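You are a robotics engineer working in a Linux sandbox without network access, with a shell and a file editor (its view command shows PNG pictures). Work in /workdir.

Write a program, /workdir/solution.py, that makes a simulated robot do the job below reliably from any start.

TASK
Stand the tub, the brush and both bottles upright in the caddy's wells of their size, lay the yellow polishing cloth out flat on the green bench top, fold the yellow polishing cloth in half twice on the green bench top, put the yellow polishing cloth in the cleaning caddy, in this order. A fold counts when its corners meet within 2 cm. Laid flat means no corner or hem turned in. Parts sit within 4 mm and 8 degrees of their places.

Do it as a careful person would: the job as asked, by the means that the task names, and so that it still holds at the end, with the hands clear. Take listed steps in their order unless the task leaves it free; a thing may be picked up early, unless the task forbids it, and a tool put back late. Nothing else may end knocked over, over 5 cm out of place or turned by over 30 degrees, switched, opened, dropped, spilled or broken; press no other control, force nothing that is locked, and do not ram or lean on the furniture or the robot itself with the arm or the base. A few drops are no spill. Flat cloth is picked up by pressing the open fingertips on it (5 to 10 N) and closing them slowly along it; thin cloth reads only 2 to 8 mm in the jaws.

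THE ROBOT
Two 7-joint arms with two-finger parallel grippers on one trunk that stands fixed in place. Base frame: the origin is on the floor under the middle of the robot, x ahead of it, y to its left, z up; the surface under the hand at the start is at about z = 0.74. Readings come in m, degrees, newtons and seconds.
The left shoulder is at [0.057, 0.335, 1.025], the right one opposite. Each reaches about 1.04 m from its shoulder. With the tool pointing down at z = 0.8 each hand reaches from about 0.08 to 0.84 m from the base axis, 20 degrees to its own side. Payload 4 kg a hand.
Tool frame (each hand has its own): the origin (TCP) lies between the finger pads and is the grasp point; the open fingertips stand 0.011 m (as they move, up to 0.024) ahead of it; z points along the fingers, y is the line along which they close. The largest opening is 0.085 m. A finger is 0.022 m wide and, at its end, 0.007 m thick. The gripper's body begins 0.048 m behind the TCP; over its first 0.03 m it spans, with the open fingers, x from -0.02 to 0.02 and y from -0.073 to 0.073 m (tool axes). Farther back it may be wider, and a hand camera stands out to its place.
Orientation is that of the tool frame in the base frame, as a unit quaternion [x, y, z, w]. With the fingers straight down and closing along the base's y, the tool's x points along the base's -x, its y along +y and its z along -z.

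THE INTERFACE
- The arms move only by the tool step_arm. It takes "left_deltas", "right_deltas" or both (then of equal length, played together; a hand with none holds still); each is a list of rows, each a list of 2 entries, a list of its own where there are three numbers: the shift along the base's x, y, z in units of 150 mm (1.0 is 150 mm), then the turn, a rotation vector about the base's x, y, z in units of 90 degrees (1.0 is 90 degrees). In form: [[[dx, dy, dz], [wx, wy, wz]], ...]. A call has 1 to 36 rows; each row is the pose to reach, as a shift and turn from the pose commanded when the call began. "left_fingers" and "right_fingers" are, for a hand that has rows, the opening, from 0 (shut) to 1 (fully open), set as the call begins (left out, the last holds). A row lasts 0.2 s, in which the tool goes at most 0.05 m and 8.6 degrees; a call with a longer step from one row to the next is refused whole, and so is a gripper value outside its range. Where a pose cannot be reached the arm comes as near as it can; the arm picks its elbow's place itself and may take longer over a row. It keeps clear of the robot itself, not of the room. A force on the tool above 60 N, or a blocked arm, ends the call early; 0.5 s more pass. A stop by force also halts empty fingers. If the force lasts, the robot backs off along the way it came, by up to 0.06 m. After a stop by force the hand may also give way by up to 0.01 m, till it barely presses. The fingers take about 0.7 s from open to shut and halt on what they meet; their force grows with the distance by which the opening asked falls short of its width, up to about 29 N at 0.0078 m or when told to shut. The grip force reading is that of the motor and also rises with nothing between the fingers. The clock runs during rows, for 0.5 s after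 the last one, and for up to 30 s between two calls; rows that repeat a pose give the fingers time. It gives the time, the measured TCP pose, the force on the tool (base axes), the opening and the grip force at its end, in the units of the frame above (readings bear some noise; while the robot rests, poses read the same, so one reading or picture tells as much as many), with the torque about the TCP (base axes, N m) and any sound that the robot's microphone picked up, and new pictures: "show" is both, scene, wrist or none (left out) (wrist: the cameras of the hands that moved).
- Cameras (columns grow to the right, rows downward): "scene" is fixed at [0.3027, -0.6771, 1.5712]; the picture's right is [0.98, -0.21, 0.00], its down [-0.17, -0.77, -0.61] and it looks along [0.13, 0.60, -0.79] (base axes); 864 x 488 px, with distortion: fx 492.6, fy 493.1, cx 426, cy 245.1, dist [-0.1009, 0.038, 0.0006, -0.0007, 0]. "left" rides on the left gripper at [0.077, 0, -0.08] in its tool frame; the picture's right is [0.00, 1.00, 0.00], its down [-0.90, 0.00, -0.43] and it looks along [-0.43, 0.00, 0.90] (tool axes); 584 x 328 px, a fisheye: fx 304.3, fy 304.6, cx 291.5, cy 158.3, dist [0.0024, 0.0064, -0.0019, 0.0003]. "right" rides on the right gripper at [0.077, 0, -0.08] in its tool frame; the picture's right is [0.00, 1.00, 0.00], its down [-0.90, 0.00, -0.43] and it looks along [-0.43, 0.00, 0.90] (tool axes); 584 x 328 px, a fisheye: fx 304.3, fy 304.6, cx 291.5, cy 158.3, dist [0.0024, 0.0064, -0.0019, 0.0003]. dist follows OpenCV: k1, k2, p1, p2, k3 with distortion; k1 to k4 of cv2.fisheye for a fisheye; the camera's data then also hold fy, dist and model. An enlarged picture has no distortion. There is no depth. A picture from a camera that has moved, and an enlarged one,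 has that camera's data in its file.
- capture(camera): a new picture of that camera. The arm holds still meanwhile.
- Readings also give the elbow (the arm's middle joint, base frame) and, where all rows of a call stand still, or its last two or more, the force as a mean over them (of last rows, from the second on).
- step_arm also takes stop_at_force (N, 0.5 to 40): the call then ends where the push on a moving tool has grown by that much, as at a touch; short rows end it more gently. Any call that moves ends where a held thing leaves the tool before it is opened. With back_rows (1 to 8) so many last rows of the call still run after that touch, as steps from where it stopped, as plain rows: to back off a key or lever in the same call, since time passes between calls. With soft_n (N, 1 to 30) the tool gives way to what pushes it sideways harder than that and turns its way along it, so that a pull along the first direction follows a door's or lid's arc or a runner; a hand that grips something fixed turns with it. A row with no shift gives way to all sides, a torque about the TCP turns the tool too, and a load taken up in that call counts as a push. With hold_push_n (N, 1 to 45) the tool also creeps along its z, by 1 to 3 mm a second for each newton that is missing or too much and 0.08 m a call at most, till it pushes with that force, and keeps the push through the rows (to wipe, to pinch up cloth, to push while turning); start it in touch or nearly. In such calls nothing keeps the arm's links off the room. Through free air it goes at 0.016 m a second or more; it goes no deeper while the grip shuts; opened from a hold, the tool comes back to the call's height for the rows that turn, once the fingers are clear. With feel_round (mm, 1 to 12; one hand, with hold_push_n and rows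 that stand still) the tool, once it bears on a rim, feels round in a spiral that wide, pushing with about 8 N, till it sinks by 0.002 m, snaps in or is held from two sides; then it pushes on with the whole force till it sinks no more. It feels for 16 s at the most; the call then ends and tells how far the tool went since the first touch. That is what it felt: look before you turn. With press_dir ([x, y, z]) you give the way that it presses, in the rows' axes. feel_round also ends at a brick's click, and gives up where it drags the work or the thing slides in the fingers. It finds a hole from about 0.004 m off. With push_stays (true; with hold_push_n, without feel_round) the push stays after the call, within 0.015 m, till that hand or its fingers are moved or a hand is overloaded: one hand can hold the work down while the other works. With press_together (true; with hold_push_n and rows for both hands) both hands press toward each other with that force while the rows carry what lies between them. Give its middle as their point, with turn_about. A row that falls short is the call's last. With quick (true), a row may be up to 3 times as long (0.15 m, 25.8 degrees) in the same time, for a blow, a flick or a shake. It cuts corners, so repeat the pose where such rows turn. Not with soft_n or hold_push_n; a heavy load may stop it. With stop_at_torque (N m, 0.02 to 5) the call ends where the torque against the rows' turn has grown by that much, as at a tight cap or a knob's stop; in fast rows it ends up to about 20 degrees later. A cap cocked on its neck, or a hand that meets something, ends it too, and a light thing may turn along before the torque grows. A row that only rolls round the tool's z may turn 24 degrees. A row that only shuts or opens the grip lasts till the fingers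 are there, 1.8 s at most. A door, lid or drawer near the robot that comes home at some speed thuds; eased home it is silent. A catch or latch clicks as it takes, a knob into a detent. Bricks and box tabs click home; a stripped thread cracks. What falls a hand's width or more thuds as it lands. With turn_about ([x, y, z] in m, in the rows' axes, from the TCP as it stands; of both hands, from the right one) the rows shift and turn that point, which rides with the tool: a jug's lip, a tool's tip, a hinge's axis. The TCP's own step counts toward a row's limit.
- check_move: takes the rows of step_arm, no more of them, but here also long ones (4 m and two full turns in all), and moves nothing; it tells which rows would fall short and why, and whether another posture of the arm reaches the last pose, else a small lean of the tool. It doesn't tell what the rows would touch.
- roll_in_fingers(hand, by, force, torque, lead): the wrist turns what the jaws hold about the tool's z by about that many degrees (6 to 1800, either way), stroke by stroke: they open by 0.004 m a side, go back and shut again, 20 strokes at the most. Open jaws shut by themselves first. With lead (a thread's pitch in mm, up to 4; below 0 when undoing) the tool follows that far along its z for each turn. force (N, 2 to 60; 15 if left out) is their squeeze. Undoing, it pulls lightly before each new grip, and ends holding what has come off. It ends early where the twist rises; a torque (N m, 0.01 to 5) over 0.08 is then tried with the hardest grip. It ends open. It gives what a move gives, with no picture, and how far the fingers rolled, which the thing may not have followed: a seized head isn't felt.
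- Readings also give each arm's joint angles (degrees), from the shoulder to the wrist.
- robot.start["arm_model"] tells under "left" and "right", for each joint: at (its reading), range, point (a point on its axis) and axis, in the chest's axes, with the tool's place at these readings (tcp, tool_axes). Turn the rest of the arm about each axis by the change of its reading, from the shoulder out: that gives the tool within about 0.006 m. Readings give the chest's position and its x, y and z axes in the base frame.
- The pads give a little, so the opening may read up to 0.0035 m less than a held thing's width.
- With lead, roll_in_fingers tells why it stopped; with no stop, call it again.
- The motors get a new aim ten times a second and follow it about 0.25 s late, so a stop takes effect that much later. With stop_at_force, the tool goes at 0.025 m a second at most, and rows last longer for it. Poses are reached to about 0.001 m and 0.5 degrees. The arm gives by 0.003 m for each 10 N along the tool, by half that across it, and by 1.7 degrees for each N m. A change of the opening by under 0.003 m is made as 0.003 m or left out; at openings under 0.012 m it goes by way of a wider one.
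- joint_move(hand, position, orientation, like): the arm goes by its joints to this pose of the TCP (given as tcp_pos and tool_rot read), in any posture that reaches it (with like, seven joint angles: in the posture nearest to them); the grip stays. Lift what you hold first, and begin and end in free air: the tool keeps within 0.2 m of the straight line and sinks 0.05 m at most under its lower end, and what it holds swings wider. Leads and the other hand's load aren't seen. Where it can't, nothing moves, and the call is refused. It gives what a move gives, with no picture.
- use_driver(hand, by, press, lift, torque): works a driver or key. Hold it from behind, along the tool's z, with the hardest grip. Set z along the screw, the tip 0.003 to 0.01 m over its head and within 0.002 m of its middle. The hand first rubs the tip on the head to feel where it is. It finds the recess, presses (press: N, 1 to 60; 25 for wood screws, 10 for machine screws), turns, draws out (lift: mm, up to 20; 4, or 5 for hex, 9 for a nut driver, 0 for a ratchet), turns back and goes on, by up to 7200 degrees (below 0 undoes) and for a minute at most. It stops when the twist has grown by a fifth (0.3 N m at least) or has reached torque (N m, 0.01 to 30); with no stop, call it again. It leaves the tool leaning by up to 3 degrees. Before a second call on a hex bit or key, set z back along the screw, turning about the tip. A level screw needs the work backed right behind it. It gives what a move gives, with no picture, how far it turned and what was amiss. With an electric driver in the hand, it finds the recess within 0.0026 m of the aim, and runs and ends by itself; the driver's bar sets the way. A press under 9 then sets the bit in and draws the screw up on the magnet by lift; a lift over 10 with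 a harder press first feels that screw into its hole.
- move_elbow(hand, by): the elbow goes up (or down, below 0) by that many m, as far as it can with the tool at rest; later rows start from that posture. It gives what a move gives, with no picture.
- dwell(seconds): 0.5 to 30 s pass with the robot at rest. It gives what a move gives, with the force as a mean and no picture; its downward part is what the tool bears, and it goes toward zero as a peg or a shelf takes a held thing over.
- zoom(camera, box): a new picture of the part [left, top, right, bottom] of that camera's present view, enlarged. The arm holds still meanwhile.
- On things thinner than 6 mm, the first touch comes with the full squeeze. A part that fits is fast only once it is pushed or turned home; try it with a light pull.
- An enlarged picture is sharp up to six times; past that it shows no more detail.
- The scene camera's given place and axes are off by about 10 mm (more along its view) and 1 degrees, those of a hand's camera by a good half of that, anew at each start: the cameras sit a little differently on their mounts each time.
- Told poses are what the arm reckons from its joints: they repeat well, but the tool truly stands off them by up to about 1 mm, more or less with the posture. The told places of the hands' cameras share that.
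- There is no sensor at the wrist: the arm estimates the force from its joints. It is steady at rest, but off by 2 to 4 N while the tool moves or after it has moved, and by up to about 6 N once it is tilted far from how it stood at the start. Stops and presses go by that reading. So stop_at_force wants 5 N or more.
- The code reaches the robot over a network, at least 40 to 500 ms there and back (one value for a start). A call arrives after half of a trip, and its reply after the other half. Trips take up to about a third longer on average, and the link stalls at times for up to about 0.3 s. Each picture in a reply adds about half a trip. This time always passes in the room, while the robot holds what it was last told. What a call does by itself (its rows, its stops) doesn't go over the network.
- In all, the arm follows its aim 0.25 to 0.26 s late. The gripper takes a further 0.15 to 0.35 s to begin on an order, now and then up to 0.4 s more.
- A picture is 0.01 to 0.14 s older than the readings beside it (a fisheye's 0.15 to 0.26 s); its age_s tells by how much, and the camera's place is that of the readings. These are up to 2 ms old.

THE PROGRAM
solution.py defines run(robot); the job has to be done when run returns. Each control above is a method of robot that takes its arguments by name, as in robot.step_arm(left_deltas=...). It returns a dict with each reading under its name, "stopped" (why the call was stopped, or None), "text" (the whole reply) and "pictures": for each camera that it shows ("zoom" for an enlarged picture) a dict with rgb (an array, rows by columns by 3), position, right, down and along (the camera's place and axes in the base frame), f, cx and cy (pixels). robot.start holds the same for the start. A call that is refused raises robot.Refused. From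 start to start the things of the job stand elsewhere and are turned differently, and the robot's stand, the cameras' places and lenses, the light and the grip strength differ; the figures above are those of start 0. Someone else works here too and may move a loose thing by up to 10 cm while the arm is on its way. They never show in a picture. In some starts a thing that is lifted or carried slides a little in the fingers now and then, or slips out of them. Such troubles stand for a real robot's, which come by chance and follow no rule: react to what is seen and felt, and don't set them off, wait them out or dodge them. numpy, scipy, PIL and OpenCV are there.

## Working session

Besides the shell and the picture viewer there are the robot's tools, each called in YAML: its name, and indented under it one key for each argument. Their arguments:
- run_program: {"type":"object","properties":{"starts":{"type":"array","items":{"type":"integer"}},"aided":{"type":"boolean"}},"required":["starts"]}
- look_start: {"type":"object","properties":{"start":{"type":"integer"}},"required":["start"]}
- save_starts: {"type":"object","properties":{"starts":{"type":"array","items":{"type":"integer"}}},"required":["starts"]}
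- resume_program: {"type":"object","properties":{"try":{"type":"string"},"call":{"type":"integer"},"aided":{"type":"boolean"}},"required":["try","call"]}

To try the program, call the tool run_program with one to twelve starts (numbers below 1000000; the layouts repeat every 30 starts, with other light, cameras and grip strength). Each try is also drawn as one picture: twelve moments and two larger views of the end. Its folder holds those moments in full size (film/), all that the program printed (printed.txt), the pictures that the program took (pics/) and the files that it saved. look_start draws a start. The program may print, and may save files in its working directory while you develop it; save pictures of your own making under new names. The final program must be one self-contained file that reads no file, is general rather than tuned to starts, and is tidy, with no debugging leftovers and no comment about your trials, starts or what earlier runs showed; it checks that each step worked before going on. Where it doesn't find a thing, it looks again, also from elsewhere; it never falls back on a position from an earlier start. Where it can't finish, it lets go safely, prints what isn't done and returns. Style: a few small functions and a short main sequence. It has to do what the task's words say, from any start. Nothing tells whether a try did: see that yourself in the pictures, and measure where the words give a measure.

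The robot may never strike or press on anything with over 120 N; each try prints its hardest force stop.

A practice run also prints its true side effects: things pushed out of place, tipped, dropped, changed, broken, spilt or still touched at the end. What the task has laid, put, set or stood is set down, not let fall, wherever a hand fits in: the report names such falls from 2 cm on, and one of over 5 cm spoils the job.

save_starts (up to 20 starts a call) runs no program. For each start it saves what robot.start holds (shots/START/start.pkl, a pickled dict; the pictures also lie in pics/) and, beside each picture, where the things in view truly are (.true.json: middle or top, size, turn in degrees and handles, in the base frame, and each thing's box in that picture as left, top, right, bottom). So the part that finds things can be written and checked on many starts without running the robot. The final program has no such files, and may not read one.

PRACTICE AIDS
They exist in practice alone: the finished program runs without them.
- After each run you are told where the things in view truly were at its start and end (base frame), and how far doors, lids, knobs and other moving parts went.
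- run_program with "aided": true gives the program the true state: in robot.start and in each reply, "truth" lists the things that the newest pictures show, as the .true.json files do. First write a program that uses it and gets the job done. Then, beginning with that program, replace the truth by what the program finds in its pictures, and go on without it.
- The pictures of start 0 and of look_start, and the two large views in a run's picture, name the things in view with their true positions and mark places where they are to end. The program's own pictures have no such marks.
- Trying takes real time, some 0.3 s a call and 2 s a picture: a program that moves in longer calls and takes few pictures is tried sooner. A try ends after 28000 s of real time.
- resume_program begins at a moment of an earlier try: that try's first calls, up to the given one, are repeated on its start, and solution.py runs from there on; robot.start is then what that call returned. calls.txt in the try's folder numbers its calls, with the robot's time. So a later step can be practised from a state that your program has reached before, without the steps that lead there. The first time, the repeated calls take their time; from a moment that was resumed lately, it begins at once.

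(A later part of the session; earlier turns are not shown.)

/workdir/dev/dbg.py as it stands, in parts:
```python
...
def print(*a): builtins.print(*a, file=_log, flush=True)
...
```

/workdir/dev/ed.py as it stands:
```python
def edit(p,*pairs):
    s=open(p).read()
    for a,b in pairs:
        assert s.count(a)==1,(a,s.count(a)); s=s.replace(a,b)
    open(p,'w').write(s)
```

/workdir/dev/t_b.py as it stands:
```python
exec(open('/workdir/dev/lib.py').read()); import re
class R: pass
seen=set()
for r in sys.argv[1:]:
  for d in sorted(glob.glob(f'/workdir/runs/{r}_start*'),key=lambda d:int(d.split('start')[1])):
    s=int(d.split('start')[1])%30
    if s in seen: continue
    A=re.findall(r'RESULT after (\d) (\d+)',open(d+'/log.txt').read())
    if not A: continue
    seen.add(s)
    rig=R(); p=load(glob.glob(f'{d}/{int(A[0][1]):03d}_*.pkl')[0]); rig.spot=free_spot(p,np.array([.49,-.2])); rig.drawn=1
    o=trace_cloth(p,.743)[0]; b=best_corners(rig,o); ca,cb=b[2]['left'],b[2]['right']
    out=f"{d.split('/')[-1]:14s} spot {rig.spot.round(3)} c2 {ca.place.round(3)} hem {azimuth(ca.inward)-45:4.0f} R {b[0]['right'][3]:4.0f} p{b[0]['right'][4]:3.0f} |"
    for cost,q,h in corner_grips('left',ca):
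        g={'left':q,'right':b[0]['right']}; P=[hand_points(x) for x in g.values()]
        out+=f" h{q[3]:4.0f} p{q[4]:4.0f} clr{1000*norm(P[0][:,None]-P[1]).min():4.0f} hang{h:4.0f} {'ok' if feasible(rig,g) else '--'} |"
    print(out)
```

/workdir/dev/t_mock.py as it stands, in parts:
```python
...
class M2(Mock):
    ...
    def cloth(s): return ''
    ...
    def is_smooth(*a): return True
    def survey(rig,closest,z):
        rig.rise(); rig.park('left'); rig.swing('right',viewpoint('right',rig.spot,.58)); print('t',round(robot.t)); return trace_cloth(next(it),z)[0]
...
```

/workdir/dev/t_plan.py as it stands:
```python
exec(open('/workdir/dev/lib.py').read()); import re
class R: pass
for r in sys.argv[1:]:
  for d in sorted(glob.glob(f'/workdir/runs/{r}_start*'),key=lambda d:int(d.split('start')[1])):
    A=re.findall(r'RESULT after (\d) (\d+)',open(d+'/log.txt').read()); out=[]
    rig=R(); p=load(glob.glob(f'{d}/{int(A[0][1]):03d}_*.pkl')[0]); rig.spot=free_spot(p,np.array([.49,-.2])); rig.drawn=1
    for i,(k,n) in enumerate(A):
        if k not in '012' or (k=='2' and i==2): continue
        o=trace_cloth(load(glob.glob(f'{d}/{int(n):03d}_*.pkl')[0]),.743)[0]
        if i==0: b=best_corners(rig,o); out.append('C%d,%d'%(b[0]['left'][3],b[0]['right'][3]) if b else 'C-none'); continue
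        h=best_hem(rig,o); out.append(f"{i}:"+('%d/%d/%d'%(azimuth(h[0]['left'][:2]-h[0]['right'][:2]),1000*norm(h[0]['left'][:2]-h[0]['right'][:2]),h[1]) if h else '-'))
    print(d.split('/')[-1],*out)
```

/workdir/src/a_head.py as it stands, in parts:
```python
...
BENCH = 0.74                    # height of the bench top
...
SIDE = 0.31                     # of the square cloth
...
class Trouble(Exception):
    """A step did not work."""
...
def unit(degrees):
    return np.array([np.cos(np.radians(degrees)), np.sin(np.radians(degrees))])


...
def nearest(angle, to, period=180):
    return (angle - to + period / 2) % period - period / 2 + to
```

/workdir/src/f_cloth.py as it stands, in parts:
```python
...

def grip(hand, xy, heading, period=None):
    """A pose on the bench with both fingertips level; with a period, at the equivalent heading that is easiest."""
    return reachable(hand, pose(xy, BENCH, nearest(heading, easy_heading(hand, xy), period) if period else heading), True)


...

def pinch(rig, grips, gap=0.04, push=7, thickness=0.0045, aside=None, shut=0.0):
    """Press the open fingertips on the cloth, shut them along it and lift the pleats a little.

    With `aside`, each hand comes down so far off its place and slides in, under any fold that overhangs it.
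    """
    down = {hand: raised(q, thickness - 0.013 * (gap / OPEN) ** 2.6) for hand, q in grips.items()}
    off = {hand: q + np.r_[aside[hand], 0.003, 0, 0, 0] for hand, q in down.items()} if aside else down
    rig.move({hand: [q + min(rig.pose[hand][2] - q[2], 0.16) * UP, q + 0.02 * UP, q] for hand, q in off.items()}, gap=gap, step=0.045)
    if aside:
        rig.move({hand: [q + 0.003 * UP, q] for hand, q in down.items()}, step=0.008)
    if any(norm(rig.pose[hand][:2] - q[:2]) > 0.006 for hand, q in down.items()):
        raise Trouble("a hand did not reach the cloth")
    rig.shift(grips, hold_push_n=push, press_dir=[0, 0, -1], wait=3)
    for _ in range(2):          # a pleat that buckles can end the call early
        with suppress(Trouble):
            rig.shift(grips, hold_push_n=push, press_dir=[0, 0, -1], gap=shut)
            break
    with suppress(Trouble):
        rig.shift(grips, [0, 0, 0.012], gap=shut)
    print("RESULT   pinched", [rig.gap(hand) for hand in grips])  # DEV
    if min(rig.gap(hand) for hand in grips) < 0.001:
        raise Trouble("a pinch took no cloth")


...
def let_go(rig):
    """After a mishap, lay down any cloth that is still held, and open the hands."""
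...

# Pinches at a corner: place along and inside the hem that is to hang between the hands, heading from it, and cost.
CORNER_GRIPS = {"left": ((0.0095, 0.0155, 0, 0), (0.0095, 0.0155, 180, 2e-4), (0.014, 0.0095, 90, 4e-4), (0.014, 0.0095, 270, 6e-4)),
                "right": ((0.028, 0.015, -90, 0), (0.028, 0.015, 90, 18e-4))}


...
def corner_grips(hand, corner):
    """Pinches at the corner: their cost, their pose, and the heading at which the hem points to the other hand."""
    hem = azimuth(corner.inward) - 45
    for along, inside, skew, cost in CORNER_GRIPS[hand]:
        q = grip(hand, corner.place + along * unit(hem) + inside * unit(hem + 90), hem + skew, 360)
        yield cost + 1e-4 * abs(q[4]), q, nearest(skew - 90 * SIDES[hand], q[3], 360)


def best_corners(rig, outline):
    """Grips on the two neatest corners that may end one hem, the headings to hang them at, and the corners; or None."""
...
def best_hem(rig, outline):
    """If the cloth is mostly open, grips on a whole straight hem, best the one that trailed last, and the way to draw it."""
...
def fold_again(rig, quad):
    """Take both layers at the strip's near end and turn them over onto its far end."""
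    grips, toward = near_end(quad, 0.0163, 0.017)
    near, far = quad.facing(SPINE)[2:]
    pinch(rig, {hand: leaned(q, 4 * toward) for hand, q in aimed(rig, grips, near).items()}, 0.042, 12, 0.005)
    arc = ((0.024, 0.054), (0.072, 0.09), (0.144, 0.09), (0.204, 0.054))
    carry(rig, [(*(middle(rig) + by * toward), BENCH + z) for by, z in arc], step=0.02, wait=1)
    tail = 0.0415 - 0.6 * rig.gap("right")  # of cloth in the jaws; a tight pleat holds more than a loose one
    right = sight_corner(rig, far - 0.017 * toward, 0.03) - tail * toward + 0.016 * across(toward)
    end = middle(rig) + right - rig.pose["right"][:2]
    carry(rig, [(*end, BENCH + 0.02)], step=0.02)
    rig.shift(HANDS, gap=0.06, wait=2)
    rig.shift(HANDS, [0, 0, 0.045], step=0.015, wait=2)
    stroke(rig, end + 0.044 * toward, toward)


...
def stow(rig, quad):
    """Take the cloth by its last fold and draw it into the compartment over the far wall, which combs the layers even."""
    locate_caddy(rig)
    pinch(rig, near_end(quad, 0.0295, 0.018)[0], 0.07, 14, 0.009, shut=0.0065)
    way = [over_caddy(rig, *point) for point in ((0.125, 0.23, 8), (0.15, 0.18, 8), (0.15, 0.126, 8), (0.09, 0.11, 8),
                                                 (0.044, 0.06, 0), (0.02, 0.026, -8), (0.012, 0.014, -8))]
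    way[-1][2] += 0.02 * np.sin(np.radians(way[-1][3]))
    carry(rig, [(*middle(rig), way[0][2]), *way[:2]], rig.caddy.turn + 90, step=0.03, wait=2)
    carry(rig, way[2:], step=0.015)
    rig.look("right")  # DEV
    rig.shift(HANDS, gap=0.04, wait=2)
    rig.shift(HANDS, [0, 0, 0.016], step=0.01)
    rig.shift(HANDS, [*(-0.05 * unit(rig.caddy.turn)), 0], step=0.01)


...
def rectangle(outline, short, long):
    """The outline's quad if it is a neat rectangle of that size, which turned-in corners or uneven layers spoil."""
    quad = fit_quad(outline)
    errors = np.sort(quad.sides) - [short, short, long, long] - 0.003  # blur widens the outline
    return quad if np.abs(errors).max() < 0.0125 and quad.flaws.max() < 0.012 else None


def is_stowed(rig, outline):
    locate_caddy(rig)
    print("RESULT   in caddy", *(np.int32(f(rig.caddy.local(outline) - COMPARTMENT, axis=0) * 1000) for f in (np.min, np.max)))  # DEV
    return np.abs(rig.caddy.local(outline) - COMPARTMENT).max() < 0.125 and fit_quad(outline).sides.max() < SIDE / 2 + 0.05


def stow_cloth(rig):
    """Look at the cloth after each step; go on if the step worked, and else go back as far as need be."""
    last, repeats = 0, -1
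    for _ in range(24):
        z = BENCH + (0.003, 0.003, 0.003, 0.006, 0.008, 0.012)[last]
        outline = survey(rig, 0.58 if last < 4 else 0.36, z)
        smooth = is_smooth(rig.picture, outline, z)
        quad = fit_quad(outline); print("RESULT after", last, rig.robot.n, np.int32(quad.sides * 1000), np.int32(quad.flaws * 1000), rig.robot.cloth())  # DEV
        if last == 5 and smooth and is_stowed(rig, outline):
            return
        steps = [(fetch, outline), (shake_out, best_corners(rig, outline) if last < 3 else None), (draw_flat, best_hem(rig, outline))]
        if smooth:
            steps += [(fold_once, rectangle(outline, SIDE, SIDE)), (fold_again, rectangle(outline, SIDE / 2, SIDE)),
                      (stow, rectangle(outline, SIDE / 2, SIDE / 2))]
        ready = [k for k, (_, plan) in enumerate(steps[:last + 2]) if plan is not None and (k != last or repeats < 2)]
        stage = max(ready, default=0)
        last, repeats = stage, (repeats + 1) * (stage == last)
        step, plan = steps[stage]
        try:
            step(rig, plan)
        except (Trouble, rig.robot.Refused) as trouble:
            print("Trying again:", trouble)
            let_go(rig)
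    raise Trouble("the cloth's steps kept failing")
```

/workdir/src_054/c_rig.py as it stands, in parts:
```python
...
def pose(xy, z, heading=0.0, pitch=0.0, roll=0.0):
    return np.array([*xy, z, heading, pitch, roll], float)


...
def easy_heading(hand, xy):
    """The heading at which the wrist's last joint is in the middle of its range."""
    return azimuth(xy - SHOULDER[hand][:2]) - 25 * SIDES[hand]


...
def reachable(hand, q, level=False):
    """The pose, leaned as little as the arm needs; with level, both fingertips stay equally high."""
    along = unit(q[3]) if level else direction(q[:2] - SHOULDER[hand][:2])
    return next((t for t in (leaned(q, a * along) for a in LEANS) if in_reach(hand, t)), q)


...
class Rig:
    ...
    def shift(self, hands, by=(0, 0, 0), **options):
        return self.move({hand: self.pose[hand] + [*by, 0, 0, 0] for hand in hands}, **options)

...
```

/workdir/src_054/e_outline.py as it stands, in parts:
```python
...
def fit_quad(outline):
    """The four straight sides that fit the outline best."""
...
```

View /workdir/pics/v.png

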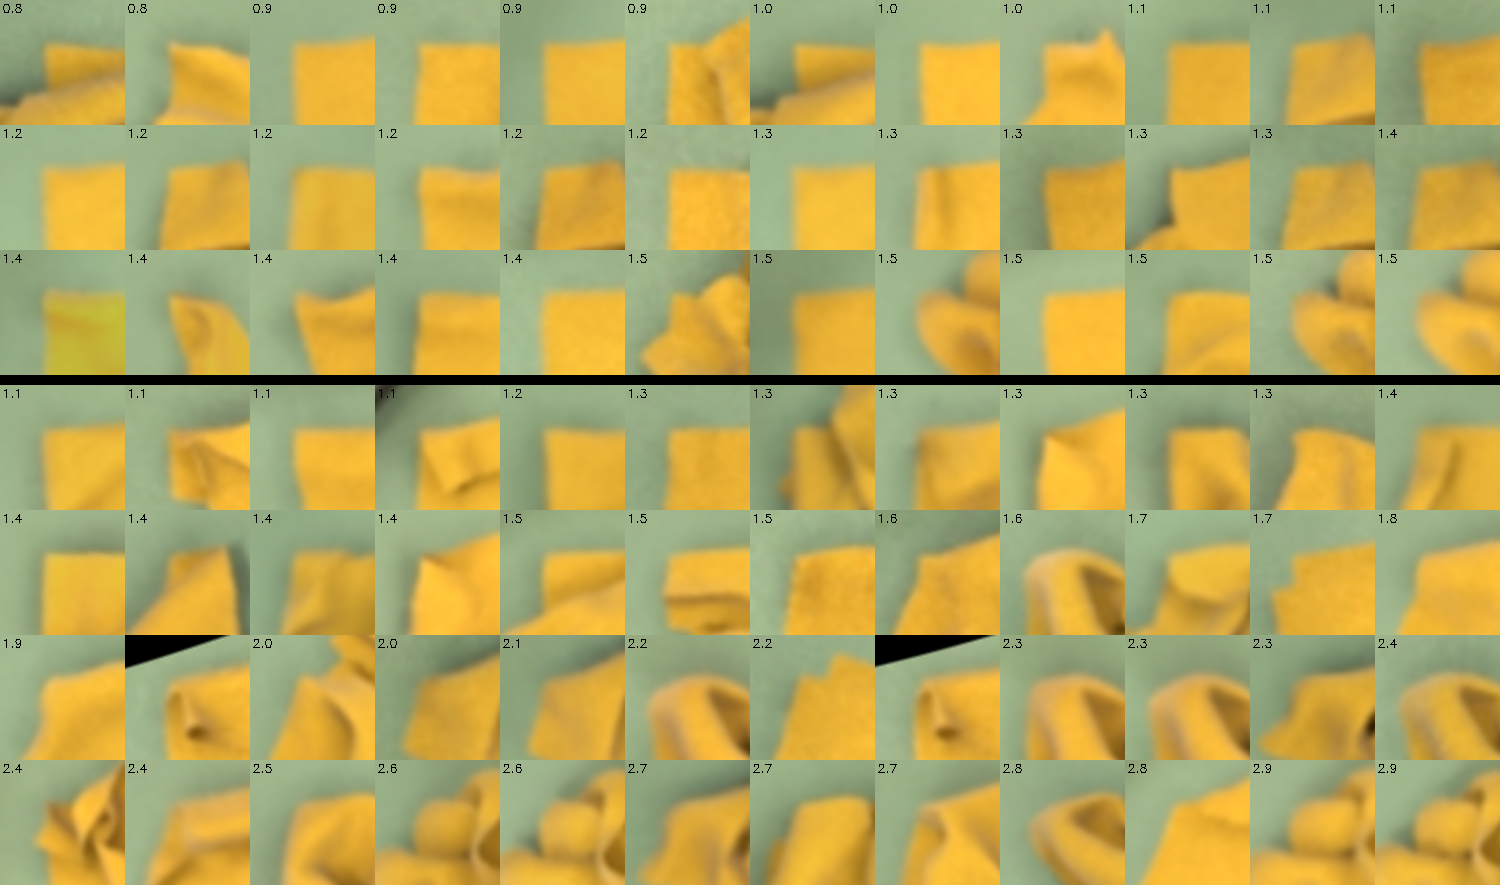

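```bash
cd /workdir && rm -rf src_055 && cp -r src src_055 && python3 - <<'E'
exec(open('dev/ed.py').read())
edit('src/f_cloth.py',
('''# Pinches at a corner: place along and inside the hem that is to hang between the hands, heading from it, and cost.
CORNER_GRIPS = {"left": ((0.0095, 0.0155, 0, 0), (0.0095, 0.0155, 180, 2e-4), (0.014, 0.0095, 90, 4e-4), (0.014, 0.0095, 270, 6e-4)),
                "right": ((0.028, 0.015, -90, 0), (0.028, 0.015, 90, 18e-4))}
''','''# Pinches at a corner: place along and inside the hem that is to hang between the hands, heading from it, pitch and cost.
CORNER_GRIPS = {"left": ((0.014, 0.0095, 270, 5, -0.0012), (0.014, 0.0095, 90, 0, 0),
                         (0.0095, 0.0155, 0, 0, 0.0004), (0.0095, 0.0155, 180, 0, 0.0006)),
                "right": ((0.028, 0.015, -90, 0, 0), (0.028, 0.015, 90, 0, 0.0018))}
'''),
('''    for along, inside, skew, cost in CORNER_GRIPS[hand]:
        q = grip(hand, corner.place + along * unit(hem) + inside * unit(hem + 90), hem + skew, 360)
''','''    for along, inside, skew, pitch, cost in CORNER_GRIPS[hand]:
        q = grip(hand, corner.place + along * unit(hem) + inside * unit(hem + 90), hem + skew, 360, pitch)
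'''),
('''def grip(hand, xy, heading, period=None):''','''def grip(hand, xy, heading, period=None, pitch=0):'''),
('''    return reachable(hand, pose(xy, BENCH, nearest(heading, easy_heading(hand, xy), period) if period else heading), True)''',
 '''    return reachable(hand, pose(xy, BENCH, nearest(heading, easy_heading(hand, xy), period) if period else heading, pitch), True)'''),
('gap=0.04, push=7, thickness','gap=0.04, pushes=(7,), thickness'),
('''    rig.shift(grips, hold_push_n=push, press_dir=[0, 0, -1], wait=3)
''','''    for push in pushes:
        rig.shift(grips, hold_push_n=push, press_dir=[0, 0, -1], wait=3)
'''),
('''    """Press the open fingertips on the cloth, shut them along it and lift the pleats a little.
''','''    """Press the open fingertips on the cloth with each push in turn, shut them along it and lift the pleats a little.
'''),
("0.042, 12, 0.005)","0.042, (7, 12), 0.005)"),
("0.07, 14, 0.009, shut","0.07, (14,), 0.009, shut"),
)
s=open('src/f_cloth.py').read(); i=s.index('def stow_cloth(rig):')
s=s[:i]+'''def plan_steps(rig, outline, smooth, last):
    """The steps from heap to caddy, up to the one after the last, each with its plan; None where the cloth is not ready for it."""
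    steps = [(fetch, outline), (shake_out, best_corners(rig, outline) if last < 3 else None), (draw_flat, best_hem(rig, outline))]
    if smooth:
        steps += [(fold_once, rectangle(outline, SIDE, SIDE)), (fold_again, rectangle(outline, SIDE / 2, SIDE)),
                  (stow, rectangle(outline, SIDE / 2, SIDE / 2))]
    return steps[:last + 2]


def stow_cloth(rig):
    """Look at the cloth after each step; go on if the step worked, and else go back as far as need be."""
    last, repeats = 0, -1
    for _ in range(24):
        try:
            z = BENCH + (0.003, 0.003, 0.003, 0.006, 0.008, 0.012)[last]
            outline = survey(rig, 0.58 if last < 4 else 0.36, z)
            smooth = is_smooth(rig.picture, outline, z)
            quad = fit_quad(outline); print("RESULT after", last, rig.robot.n, np.int32(quad.sides * 1000), np.int32(quad.flaws * 1000), rig.robot.cloth())  # DEV
            if last == 5 and smooth and is_stowed(rig, outline):
                return
            steps = plan_steps(rig, outline, smooth, last)
            stage = max((k for k, (_, plan) in enumerate(steps) if plan is not None and (k != last or repeats < 2)), default=0)
            last, repeats = stage, (repeats + 1) * (stage == last)
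            step, plan = steps[stage]
            step(rig, plan)
        except (Trouble, rig.robot.Refused) as trouble:
            print("Trying again:", trouble)
            let_go(rig)
    raise Trouble("the cloth's steps kept failing")


'''
open('src/f_cloth.py','w').write(s)
E
python3 dev/t_b.py 055 054 053 052 049 048 | cut -c1-130; python3 dev/t_plan.py 055 052; cat dev/build.sh; dev/build.sh && python3 dev/t_mock.py | tail -5
```

```text
055_start3     spot [ 0.49  -0.175] c2 [ 0.405 -0.253] hem   10 R  -39 p  0 | h -80 p   5 clr  76 hang-180 ok | h-260 p   0 clr  8
055_start4     spot [ 0.49  -0.285] c2 [ 0.306 -0.354] hem    8 R  -42 p  0 | h -82 p   5 clr  77 hang-180 ok | h-262 p  -4 clr  8
055_start5     spot [ 0.49 -0.18] c2 [ 0.407 -0.254] hem   10 R  -43 p  0 | h -80 p   5 clr  76 hang-180 ok | h-260 p   0 clr  86 
055_start6     spot [ 0.49  -0.165] c2 [ 0.41  -0.253] hem    9 R  -40 p  0 | h -81 p   5 clr  77 hang-180 ok | h-261 p   0 clr  8
055_start8     spot [ 0.535 -0.185] c2 [ 0.457 -0.253] hem   10 R  -42 p  0 | h -80 p   5 clr  76 hang-180 ok | h 100 p  -0 clr  8
055_start10    spot [ 0.49  -0.095] c2 [ 0.309 -0.202] hem   10 R  -40 p  0 | h -80 p   5 clr  76 hang-180 ok | h-260 p   0 clr  8
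055_start11    spot [ 0.49  -0.125] c2 [ 0.402 -0.203] hem    8 R  -42 p  0 | h -82 p   5 clr  77 hang-180 ok | h  98 p   0 clr  8
055_start14    spot [ 0.49 -0.27] c2 [ 0.307 -0.352] hem    9 R  -43 p  0 | h -81 p   5 clr  75 hang-180 ok | h-261 p  -4 clr  90 
055_start17    spot [ 0.49  -0.125] c2 [ 0.409 -0.202] hem   11 R  -41 p  0 | h -79 p   5 clr  75 hang-180 ok | h-259 p   0 clr  8
055_start18    spot [ 0.49 -0.17] c2 [ 0.355 -0.256] hem    9 R  -42 p  0 | h -81 p   5 clr  77 hang-180 ok | h-261 p   0 clr  85 
055_start23    spot [ 0.49  -0.075] c2 [ 0.357 -0.15 ] hem    9 R  -43 p  0 | h -81 p   5 clr  76 hang-180 ok | h-261 p   0 clr  8
055_start24    spot [ 0.49 -0.29] c2 [ 0.406 -0.355] hem   10 R  -41 p  0 | h -80 p  12 clr  86 hang-180 ok | h-260 p -12 clr  99 
054_start7     spot [ 0.49 -0.18] c2 [ 0.307 -0.254] hem   11 R  -41 p  0 | h -79 p   5 clr  75 hang-180 ok | h-259 p   0 clr  84 
054_start15    spot [ 0.49  -0.235] c2 [ 0.356 -0.303] hem    7 R  -42 p  0 | h -83 p   5 clr  77 hang-180 ok | h-263 p   0 clr  8
052_start150   spot [ 0.49  -0.255] c2 [ 0.407 -0.353] hem    8 R  -41 p  0 | h -82 p  12 clr  86 hang-180 ok | h-262 p -12 clr  9
052_start151   spot [ 0.49 -0.24] c2 [ 0.305 -0.303] hem    8 R  -40 p  0 | h -82 p   5 clr  78 hang-180 ok | h-262 p   0 clr  81 
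052_start152   spot [ 0.49 -0.24] c2 [ 0.358 -0.301] hem    6 R  -42 p  0 | h -84 p   5 clr  78 hang-180 ok | h-264 p   0 clr  81 
052_start159   spot [ 0.49 -0.19] c2 [ 0.358 -0.251] hem    9 R  -43 p  0 | h -81 p   5 clr  76 hang-180 ok | h-261 p   0 clr  85 
049_start12    spot [ 0.49 -0.14] c2 [ 0.307 -0.254] hem   10 R  -40 p  0 | h -80 p   5 clr  76 hang-180 ok | h-260 p   0 clr  82 
049_start19    spot [ 0.49 -0.21] c2 [ 0.407 -0.303] hem   10 R  -41 p  0 | h -80 p   5 clr  75 hang-180 ok | h-260 p  -3 clr  87 
049_start20    spot [ 0.49  -0.175] c2 [ 0.36  -0.251] hem   11 R  -42 p  0 | h -79 p   5 clr  74 hang-180 ok | h-259 p   0 clr  8
049_start21    spot [ 0.49  -0.225] c2 [ 0.408 -0.303] hem    8 R  -41 p  0 | h -82 p   5 clr  77 hang-180 ok | h-262 p  -3 clr  8
049_start22    spot [ 0.49  -0.185] c2 [ 0.306 -0.253] hem    7 R  -41 p  0 | h -83 p   5 clr  77 hang-180 ok | h-263 p   0 clr  8
048_start13    spot [ 0.49 -0.19] c2 [ 0.356 -0.251] hem    8 R  -43 p  0 | h -82 p   5 clr  76 hang-180 ok | h-262 p   0 clr  84 
048_start16    spot [ 0.49  -0.155] c2 [ 0.308 -0.252] hem   10 R  -42 p  0 | h -80 p   5 clr  76 hang-180 ok | h-260 p   0 clr  8
055_start3 C-80,-39 1:77/280/-1
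055_start4 C-82,-42 1:76/279/-1
055_start5 C-80,-43 1:79/279/-1
055_start6 C-81,-39 1:86/277/-1
055_start8 C-80,-41 1:- 2:84/276/-1 3:90/280/-1
055_start10 C-79,-40 1:89/279/-1
055_start11 C-81,-41 1:- 2:84/281/-1 3:89/285/-1 6:- 7:132/275/-1 8:93/280/-1
055_start14 C-80,-43 1:72/263/-1
055_start17 C-79,-41 1:69/262/-1 3:86/259/-1 4:87/282/-1 5:90/277/-1 6:88/267/-1 7:89/275/-1 8:88/258/-1 9:91/280/-1 10:89/268/-1 11:87/276/-1 12:89/271/-1 13:94/277/-1
055_start18 C-81,-42 1:80/280/-1
055_start23 C-81,-43 1:173/278/-1 5:- 6:- 7:53/228/-1 8:86/271/-1
055_start24 C-80,-41 1:78/278/-1 5:- 6:- 7:-
052_start150 C-81,-41 1:72/277/-1
052_start151 C-81,-40 1:82/279/-1
052_start152 C-84,-41 1:82/281/-1
052_start153 C-81,-41 1:80/280/-1
052_start154 C-80,-41 1:71/281/-1
052_start155 C-81,-43 1:77/278/-1
052_start156 C-82,-41 1:81/276/-1
052_start157 C-81,-39 1:80/256/-1
052_start158 C-82,-41 1:79/278/-1
052_start159 C-80,-42 1:86/280/-1
052_start160 C-81,-39 1:76/278/-1
052_start161 C-79,-43 1:81/275/-1 3:89/279/-1
#!/bin/bash
# build.sh [main file] : debug build ; build.sh final
cd /workdir
if [ "$1" = final ]; then cat src/[a-z]_*.py | grep -v '# *DEV$' > solution.py; else cat src/[a-z]_*.py $1 dev/dbg.py > solution.py; fi
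python3 -m py_compile solution.py
t 123
RESULT after 5 0 [167 132 161 150] [2 5 9 3] 
RESULT   in caddy [-36 -87] [109  89]
RESULT   pinched [0.003]
RESULT   pinched [0.003]
```

```bash
cd /workdir && python3 - <<'E'
exec(open('dev/ed.py').read())
edit('src/f_cloth.py',
('''((0.014, 0.0095, 270, 5, -0.0012), (0.014, 0.0095, 90, 0, 0),
                         (0.0095, 0.0155, 0, 0, 0.0004), (0.0095, 0.0155, 180, 0, 0.0006)),''',
'''((0.014, 0.0095, 270, 5, 0), (0.014, 0.0095, 90, 0, 0.0012),
                         (0.0095, 0.0155, 0, 0, 0.0016), (0.0095, 0.0155, 180, 0, 0.0018)),'''))
E
dev/build.sh
```

```text
(no output)
```

run_program:
  starts: [167,173,186,183,168,190,174,175,176,177,178,179]
  aided: true

```text
start 167: the program ran to its end; ended at 517 s after 194 calls; force stops 0; side effects: none; picture: runs/056_start167/film.png
truly, at the start (base frame, m): cleaning caddy middle [0.543, 0.221, 0.754], turned -87.0 degrees; green swab tub middle [0.362, 0.31, 0.78], turned -94.0 degrees; blue screen spray middle [0.353, 0.18, 0.792], turned -94.0 degrees; red keyboard brush middle [0.357, 0.242, 0.78], turned -94.0 degrees; orange dropper bottle middle [0.349, 0.122, 0.779], turned -94.0 degrees; yellow polishing cloth middle [0.495, -0.187, 0.759], its own corners [[0.562, -0.21, 0.741], [0.572, -0.116, 0.741], [0.405, -0.204, 0.741], [0.491, -0.313, 0.741]], 25% lying open; green bench top top [0.63, -0.205, 0.74], turned -90.0 degrees; cleaning caddy top [0.542, 0.255, 0.744], turned -87.0 degrees; bottle tray middle [0.356, 0.222, 0.744], turned -94.0 degrees
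truly, at the end (base frame, m): cleaning caddy middle [0.543, 0.221, 0.754], turned -87.0 degrees; green swab tub middle [0.624, 0.116, 0.78], turned -96.0 degrees; blue screen spray middle [0.56, 0.113, 0.792], turned -94.0 degrees; red keyboard brush middle [0.506, 0.111, 0.78], turned -94.0 degrees; orange dropper bottle middle [0.461, 0.108, 0.779], turned -96.0 degrees; yellow polishing cloth middle [0.582, 0.268, 0.751], its own corners [[0.646, 0.201, 0.774], [0.644, 0.2, 0.778], [0.646, 0.194, 0.765], [0.647, 0.206, 0.773]], 24% lying open; green bench top top [0.63, -0.205, 0.74], turned -90.0 degrees; cleaning caddy top [0.542, 0.255, 0.744], turned -87.0 degrees; bottle tray middle [0.356, 0.222, 0.744], turned -94.0 degrees

start 173: the program ran to its end; ended at 456 s after 194 calls; force stops 0; side effects: none; picture: runs/056_start173/film.png
truly, at the start (base frame, m): cleaning caddy middle [0.505, 0.27, 0.754], turned -90.0 degrees; green swab tub middle [0.332, 0.367, 0.78], turned -91.0 degrees; blue screen spray middle [0.329, 0.237, 0.792], turned -91.0 degrees; red keyboard brush middle [0.33, 0.299, 0.78], turned -91.0 degrees; orange dropper bottle middle [0.327, 0.179, 0.779], turned -91.0 degrees; yellow polishing cloth middle [0.445, -0.137, 0.759], its own corners [[0.512, -0.16, 0.741], [0.522, -0.066, 0.741], [0.355, -0.154, 0.741], [0.441, -0.263, 0.741]], 25% lying open; green bench top top [0.58, -0.155, 0.74], turned -90.0 degrees; cleaning caddy top [0.505, 0.304, 0.744], turned -90.0 degrees; bottle tray middle [0.33, 0.279, 0.744], turned -91.0 degrees
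truly, at the end (base frame, m): cleaning caddy middle [0.505, 0.27, 0.754], turned -90.0 degrees; green swab tub middle [0.582, 0.16, 0.78], turned -91.0 degrees; blue screen spray middle [0.518, 0.16, 0.792], turned -91.0 degrees; red keyboard brush middle [0.463, 0.16, 0.78], turned -92.0 degrees; orange dropper bottle middle [0.417, 0.16, 0.779], turned -91.0 degrees; yellow polishing cloth middle [0.541, 0.314, 0.751], its own corners [[0.607, 0.239, 0.767], [0.603, 0.243, 0.776], [0.591, 0.238, 0.771], [0.608, 0.244, 0.765]], 24% lying open; green bench top top [0.58, -0.155, 0.74], turned -90.0 degrees; cleaning caddy top [0.505, 0.304, 0.744], turned -90.0 degrees; bottle tray middle [0.33, 0.279, 0.744], turned -91.0 degrees

start 186: the program ran to its end; ended at 438 s after 194 calls; force stops 0; side effects: none; picture: runs/056_start186/film.png
truly, at the start (base frame, m): cleaning caddy middle [0.549, 0.18, 0.754], turned -90.0 degrees; green swab tub middle [0.351, 0.28, 0.78], turned -88.0 degrees; blue screen spray middle [0.355, 0.15, 0.792], turned -88.0 degrees; red keyboard brush middle [0.353, 0.212, 0.78], turned -88.0 degrees; orange dropper bottle middle [0.357, 0.092, 0.779], turned -88.0 degrees; yellow polishing cloth middle [0.495, -0.237, 0.759], its own corners [[0.562, -0.26, 0.741], [0.572, -0.166, 0.741], [0.405, -0.254, 0.741], [0.491, -0.363, 0.741]], 25% lying open; green bench top top [0.63, -0.255, 0.74], turned -90.0 degrees; cleaning caddy top [0.549, 0.214, 0.744], turned -90.0 degrees; bottle tray middle [0.354, 0.192, 0.744], turned -88.0 degrees
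truly, at the end (base frame, m): cleaning caddy middle [0.549, 0.181, 0.754], turned -90.0 degrees; green swab tub middle [0.626, 0.071, 0.78], turned -89.0 degrees; blue screen spray middle [0.561, 0.071, 0.792], turned -89.0 degrees; red keyboard brush middle [0.507, 0.072, 0.78], turned -88.0 degrees; orange dropper bottle middle [0.461, 0.072, 0.779], turned -88.0 degrees; yellow polishing cloth middle [0.588, 0.225, 0.751], its own corners [[0.651, 0.148, 0.77], [0.648, 0.154, 0.777], [0.646, 0.153, 0.767], [0.652, 0.154, 0.768]], 24% lying open; green bench top top [0.63, -0.255, 0.74], turned -90.0 degrees; cleaning caddy top [0.549, 0.215, 0.744], turned -90.0 degrees; bottle tray middle [0.354, 0.192, 0.744], turned -88.0 degrees

start 183: the program ran to its end; ended at 503 s after 201 calls; force stops 0; side effects: none; picture: runs/056_start183/film.png
truly, at the start (base frame, m): cleaning caddy middle [0.553, 0.17, 0.754], turned -91.0 degrees; green swab tub middle [0.357, 0.254, 0.78], turned -90.0 degrees; blue screen spray middle [0.357, 0.124, 0.792], turned -90.0 degrees; red keyboard brush middle [0.357, 0.186, 0.78], turned -90.0 degrees; orange dropper bottle middle [0.358, 0.066, 0.779], turned -90.0 degrees; yellow polishing cloth middle [0.495, -0.237, 0.759], its own corners [[0.562, -0.26, 0.741], [0.572, -0.166, 0.741], [0.405, -0.254, 0.741], [0.491, -0.363, 0.741]], 25% lying open; green bench top top [0.63, -0.255, 0.74], turned -90.0 degrees; cleaning caddy top [0.554, 0.204, 0.744], turned -91.0 degrees; bottle tray middle [0.357, 0.166, 0.744], turned -90.0 degrees
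truly, at the end (base frame, m): cleaning caddy middle [0.553, 0.17, 0.754], turned -91.0 degrees; green swab tub middle [0.628, 0.057, 0.78], turned -90.0 degrees; blue screen spray middle [0.563, 0.059, 0.792], turned -90.0 degrees; red keyboard brush middle [0.51, 0.061, 0.78], turned -90.0 degrees; orange dropper bottle middle [0.464, 0.061, 0.779], turned -90.0 degrees; yellow polishing cloth middle [0.597, 0.216, 0.753], its own corners [[0.656, 0.151, 0.788], [0.649, 0.145, 0.779], [0.642, 0.136, 0.768], [0.657, 0.157, 0.786]], 23% lying open; green bench top top [0.63, -0.255, 0.74], turned -90.0 degrees; cleaning caddy top [0.554, 0.204, 0.744], turned -91.0 degrees; bottle tray middle [0.357, 0.166, 0.744], turned -90.0 degrees

start 168: the program ran to its end; ended at 527 s after 194 calls; force stops 0; side effects: none; picture: runs/056_start168/film.png
truly, at the start (base frame, m): cleaning caddy middle [0.495, 0.184, 0.754], turned -93.0 degrees; green swab tub middle [0.319, 0.273, 0.78], turned -95.0 degrees; blue screen spray middle [0.308, 0.144, 0.792], turned -95.0 degrees; red keyboard brush middle [0.313, 0.206, 0.78], turned -95.0 degrees; orange dropper bottle middle [0.304, 0.086, 0.779], turned -95.0 degrees; yellow polishing cloth middle [0.445, -0.237, 0.759], its own corners [[0.512, -0.26, 0.741], [0.522, -0.166, 0.741], [0.355, -0.254, 0.741], [0.441, -0.363, 0.741]], 25% lying open; green bench top top [0.58, -0.255, 0.74], turned -90.0 degrees; cleaning caddy top [0.496, 0.218, 0.744], turned -93.0 degrees; bottle tray middle [0.312, 0.186, 0.744], turned -95.0 degrees
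truly, at the end (base frame, m): cleaning caddy middle [0.495, 0.184, 0.754], turned -93.0 degrees; green swab tub middle [0.565, 0.071, 0.78], turned -95.0 degrees; blue screen spray middle [0.502, 0.072, 0.792], turned -95.0 degrees; red keyboard brush middle [0.447, 0.076, 0.78], turned -95.0 degrees; orange dropper bottle middle [0.401, 0.078, 0.779], turned -95.0 degrees; yellow polishing cloth middle [0.538, 0.228, 0.752], its own corners [[0.595, 0.158, 0.779], [0.59, 0.16, 0.784], [0.591, 0.153, 0.772], [0.597, 0.158, 0.774]], 23% lying open; green bench top top [0.58, -0.255, 0.74], turned -90.0 degrees; cleaning caddy top [0.496, 0.218, 0.744], turned -93.0 degrees; bottle tray middle [0.312, 0.186, 0.744], turned -95.0 degrees

start 190: the program ran to its end; ended at 502 s after 197 calls; force stops 0; side effects: none; picture: runs/056_start190/film.png
truly, at the start (base frame, m): cleaning caddy middle [0.437, 0.266, 0.754], turned -90.0 degrees; green swab tub middle [0.263, 0.325, 0.78], turned -89.0 degrees; blue screen spray middle [0.265, 0.195, 0.792], turned -89.0 degrees; red keyboard brush middle [0.264, 0.257, 0.78], turned -89.0 degrees; orange dropper bottle middle [0.266, 0.137, 0.779], turned -89.0 degrees; yellow polishing cloth middle [0.395, -0.187, 0.759], its own corners [[0.462, -0.21, 0.741], [0.472, -0.116, 0.741], [0.305, -0.204, 0.741], [0.391, -0.313, 0.741]], 25% lying open; green bench top top [0.53, -0.205, 0.74], turned -90.0 degrees; cleaning caddy top [0.437, 0.3, 0.744], turned -90.0 degrees; bottle tray middle [0.264, 0.237, 0.744], turned -89.0 degrees
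truly, at the end (base frame, m): cleaning caddy middle [0.437, 0.266, 0.754], turned -90.0 degrees; green swab tub middle [0.514, 0.156, 0.78], turned -89.0 degrees; blue screen spray middle [0.448, 0.156, 0.792], turned -89.0 degrees; red keyboard brush middle [0.394, 0.156, 0.78], turned -89.0 degrees; orange dropper bottle middle [0.349, 0.156, 0.779], turned -89.0 degrees; yellow polishing cloth middle [0.478, 0.311, 0.752], its own corners [[0.539, 0.246, 0.777], [0.531, 0.248, 0.782], [0.534, 0.235, 0.771], [0.541, 0.247, 0.775]], 24% lying open; green bench top top [0.53, -0.205, 0.74], turned -90.0 degrees; cleaning caddy top [0.437, 0.3, 0.744], turned -90.0 degrees; bottle tray middle [0.264, 0.237, 0.744], turned -89.0 degrees

start 174: the program ran to its end; ended at 1239 s after 517 calls; force stops 0; side effects: none; picture: runs/056_start174/film.png
truly, at the start (base frame, m): cleaning caddy middle [0.54, 0.059, 0.754], turned -89.0 degrees; green swab tub middle [0.352, 0.177, 0.78], turned -89.0 degrees; blue screen spray middle [0.354, 0.047, 0.792], turned -89.0 degrees; red keyboard brush middle [0.353, 0.109, 0.78], turned -89.0 degrees; orange dropper bottle middle [0.355, -0.011, 0.779], turned -89.0 degrees; yellow polishing cloth middle [0.495, -0.337, 0.759], its own corners [[0.562, -0.36, 0.741], [0.572, -0.266, 0.741], [0.405, -0.354, 0.741], [0.491, -0.463, 0.741]], 25% lying open; green bench top top [0.63, -0.355, 0.74], turned -90.0 degrees; cleaning caddy top [0.54, 0.093, 0.744], turned -89.0 degrees; bottle tray middle [0.353, 0.089, 0.744], turned -89.0 degrees
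truly, at the end (base frame, m): cleaning caddy middle [0.54, 0.059, 0.754], turned -89.0 degrees; green swab tub middle [0.618, -0.05, 0.78], turned -90.0 degrees; blue screen spray middle [0.553, -0.051, 0.792], turned -92.0 degrees; red keyboard brush middle [0.5, -0.051, 0.78], turned -89.0 degrees; orange dropper bottle middle [0.453, -0.051, 0.779], turned -90.0 degrees; yellow polishing cloth middle [0.515, -0.297, 0.743], its own corners [[0.657, -0.135, 0.745], [0.651, -0.422, 0.741], [0.37, -0.461, 0.741], [0.353, -0.148, 0.741]], 94% lying open; green bench top top [0.63, -0.355, 0.74], turned -90.0 degrees; cleaning caddy top [0.54, 0.093, 0.744], turned -89.0 degrees; bottle tray middle [0.353, 0.089, 0.744], turned -89.0 degrees

start 175: the program ran to its end; ended at 1416 s after 559 calls; force stops 0; side effects: none; picture: runs/056_start175/film.png
truly, at the start (base frame, m): cleaning caddy middle [0.496, 0.08, 0.754], turned -89.0 degrees; green swab tub middle [0.318, 0.171, 0.78], turned -98.0 degrees; blue screen spray middle [0.301, 0.042, 0.792], turned -98.0 degrees; red keyboard brush middle [0.309, 0.104, 0.78], turned -98.0 degrees; orange dropper bottle middle [0.293, -0.015, 0.779], turned -98.0 degrees; yellow polishing cloth middle [0.445, -0.337, 0.759], its own corners [[0.512, -0.36, 0.741], [0.522, -0.266, 0.741], [0.355, -0.354, 0.741], [0.441, -0.463, 0.741]], 25% lying open; green bench top top [0.58, -0.355, 0.74], turned -90.0 degrees; cleaning caddy top [0.496, 0.114, 0.744], turned -89.0 degrees; bottle tray middle [0.306, 0.084, 0.744], turned -98.0 degrees
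truly, at the end (base frame, m): cleaning caddy middle [0.497, 0.079, 0.754], turned -89.0 degrees; green swab tub middle [0.575, -0.03, 0.78], turned -97.0 degrees; blue screen spray middle [0.511, -0.032, 0.792], turned -101.0 degrees; red keyboard brush middle [0.456, -0.032, 0.78], turned -98.0 degrees; orange dropper bottle middle [0.41, -0.033, 0.779], turned -97.0 degrees; yellow polishing cloth middle [0.466, -0.279, 0.742], its own corners [[0.324, -0.115, 0.744], [0.31, -0.418, 0.765], [0.614, -0.443, 0.741], [0.623, -0.134, 0.745]], 97% lying open; green bench top top [0.58, -0.355, 0.74], turned -90.0 degrees; cleaning caddy top [0.496, 0.113, 0.744], turned -89.0 degrees; bottle tray middle [0.306, 0.084, 0.744], turned -98.0 degrees

start 176: the program ran to its end; ended at 523 s after 203 calls; force stops 0; side effects: none; picture: runs/056_start176/film.png
truly, at the start (base frame, m): cleaning caddy middle [0.549, 0.141, 0.754], turned -89.0 degrees; green swab tub middle [0.378, 0.23, 0.78], turned -89.0 degrees; blue screen spray middle [0.38, 0.1, 0.792], turned -89.0 degrees; red keyboard brush middle [0.379, 0.162, 0.78], turned -89.0 degrees; orange dropper bottle middle [0.382, 0.042, 0.779], turned -89.0 degrees; yellow polishing cloth middle [0.495, -0.287, 0.759], its own corners [[0.562, -0.31, 0.741], [0.572, -0.216, 0.741], [0.405, -0.304, 0.741], [0.491, -0.413, 0.741]], 25% lying open; green bench top top [0.63, -0.305, 0.74], turned -90.0 degrees; cleaning caddy top [0.549, 0.175, 0.744], turned -89.0 degrees; bottle tray middle [0.38, 0.142, 0.744], turned -89.0 degrees
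truly, at the end (base frame, m): cleaning caddy middle [0.549, 0.141, 0.754], turned -89.0 degrees; green swab tub middle [0.627, 0.032, 0.78], turned -89.0 degrees; blue screen spray middle [0.563, 0.031, 0.792], turned -89.0 degrees; red keyboard brush middle [0.509, 0.03, 0.78], turned -89.0 degrees; orange dropper bottle middle [0.463, 0.03, 0.779], turned -89.0 degrees; yellow polishing cloth middle [0.592, 0.181, 0.752], its own corners [[0.651, 0.103, 0.769], [0.654, 0.114, 0.782], [0.648, 0.102, 0.77], [0.653, 0.108, 0.767]], 23% lying open; green bench top top [0.63, -0.305, 0.74], turned -90.0 degrees; cleaning caddy top [0.549, 0.175, 0.744], turned -89.0 degrees; bottle tray middle [0.38, 0.142, 0.744], turned -89.0 degrees

start 177: the program ran to its end; ended at 81 s after 34 calls; force stops 0; side effects: none; picture: runs/056_start177/film.png
truly, at the start (base frame, m): cleaning caddy middle [0.45, 0.105, 0.754], turned -90.0 degrees; green swab tub middle [0.277, 0.22, 0.78], turned -91.0 degrees; blue screen spray middle [0.276, 0.09, 0.792], turned -91.0 degrees; red keyboard brush middle [0.276, 0.152, 0.78], turned -91.0 degrees; orange dropper bottle middle [0.275, 0.032, 0.779], turned -91.0 degrees; yellow polishing cloth middle [0.395, -0.287, 0.759], its own corners [[0.462, -0.31, 0.741], [0.472, -0.216, 0.741], [0.305, -0.304, 0.741], [0.391, -0.413, 0.741]], 25% lying open; green bench top top [0.53, -0.305, 0.74], turned -90.0 degrees; cleaning caddy top [0.45, 0.139, 0.744], turned -90.0 degrees; bottle tray middle [0.276, 0.132, 0.744], turned -91.0 degrees
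truly, at the end (base frame, m): cleaning caddy middle [0.45, 0.105, 0.754], turned -90.0 degrees; green swab tub middle [0.277, 0.22, 0.78], turned -91.0 degrees; blue screen spray middle [0.276, 0.09, 0.792], turned -91.0 degrees; red keyboard brush middle [0.276, 0.152, 0.78], turned -91.0 degrees; orange dropper bottle middle [0.275, 0.032, 0.779], turned -91.0 degrees; yellow polishing cloth middle [0.395, -0.287, 0.759], its own corners [[0.462, -0.31, 0.741], [0.472, -0.216, 0.741], [0.305, -0.304, 0.741], [0.391, -0.413, 0.741]], 25% lying open; green bench top top [0.53, -0.305, 0.74], turned -90.0 degrees; cleaning caddy top [0.45, 0.139, 0.744], turned -90.0 degrees; bottle tray middle [0.276, 0.132, 0.744], turned -91.0 degrees

start 178: the program ran to its end; ended at 449 s after 194 calls; force stops 0; side effects: none; picture: runs/056_start178/film.png
truly, at the start (base frame, m): cleaning caddy middle [0.546, 0.179, 0.754], turned -88.0 degrees; green swab tub middle [0.363, 0.278, 0.78], turned -91.0 degrees; blue screen spray middle [0.362, 0.148, 0.792], turned -91.0 degrees; red keyboard brush middle [0.362, 0.21, 0.78], turned -91.0 degrees; orange dropper bottle middle [0.361, 0.09, 0.779], turned -91.0 degrees; yellow polishing cloth middle [0.495, -0.237, 0.759], its own corners [[0.562, -0.26, 0.741], [0.572, -0.166, 0.741], [0.405, -0.254, 0.741], [0.491, -0.363, 0.741]], 25% lying open; green bench top top [0.63, -0.255, 0.74], turned -90.0 degrees; cleaning caddy top [0.545, 0.213, 0.744], turned -88.0 degrees; bottle tray middle [0.362, 0.19, 0.744], turned -91.0 degrees
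truly, at the end (base frame, m): cleaning caddy middle [0.546, 0.179, 0.754], turned -88.0 degrees; green swab tub middle [0.626, 0.07, 0.78], turned -91.0 degrees; blue screen spray middle [0.562, 0.069, 0.792], turned -91.0 degrees; red keyboard brush middle [0.508, 0.069, 0.78], turned -91.0 degrees; orange dropper bottle middle [0.462, 0.066, 0.779], turned -91.0 degrees; yellow polishing cloth middle [0.583, 0.224, 0.751], its own corners [[0.65, 0.145, 0.763], [0.65, 0.15, 0.77], [0.644, 0.154, 0.764], [0.65, 0.15, 0.759]], 24% lying open; green bench top top [0.63, -0.255, 0.74], turned -90.0 degrees; cleaning caddy top [0.545, 0.213, 0.744], turned -88.0 degrees; bottle tray middle [0.362, 0.19, 0.744], turned -91.0 degrees

start 179: the program ran to its end; ended at 443 s after 194 calls; force stops 0; side effects: none; picture: runs/056_start179/film.png
truly, at the start (base frame, m): cleaning caddy middle [0.545, 0.229, 0.754], turned -92.0 degrees; green swab tub middle [0.354, 0.311, 0.78], turned -87.0 degrees; blue screen spray middle [0.361, 0.182, 0.792], turned -87.0 degrees; red keyboard brush middle [0.358, 0.243, 0.78], turned -87.0 degrees; orange dropper bottle middle [0.365, 0.124, 0.779], turned -87.0 degrees; yellow polishing cloth middle [0.495, -0.187, 0.759], its own corners [[0.562, -0.21, 0.741], [0.572, -0.116, 0.741], [0.405, -0.204, 0.741], [0.491, -0.313, 0.741]], 25% lying open; green bench top top [0.63, -0.205, 0.74], turned -90.0 degrees; cleaning caddy top [0.546, 0.263, 0.744], turned -92.0 degrees; bottle tray middle [0.359, 0.223, 0.744], turned -87.0 degrees
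truly, at the end (base frame, m): cleaning caddy middle [0.545, 0.229, 0.754], turned -92.0 degrees; green swab tub middle [0.617, 0.116, 0.78], turned -92.0 degrees; blue screen spray middle [0.553, 0.119, 0.792], turned -87.0 degrees; red keyboard brush middle [0.499, 0.12, 0.78], turned -96.0 degrees; orange dropper bottle middle [0.453, 0.121, 0.779], turned -87.0 degrees; yellow polishing cloth middle [0.581, 0.274, 0.75], its own corners [[0.647, 0.195, 0.763], [0.642, 0.201, 0.769], [0.64, 0.199, 0.766], [0.647, 0.198, 0.758]], 24% lying open; green bench top top [0.63, -0.205, 0.74], turned -90.0 degrees; cleaning caddy top [0.546, 0.263, 0.744], turned -92.0 degrees; bottle tray middle [0.359, 0.223, 0.744], turned -87.0 degrees
```

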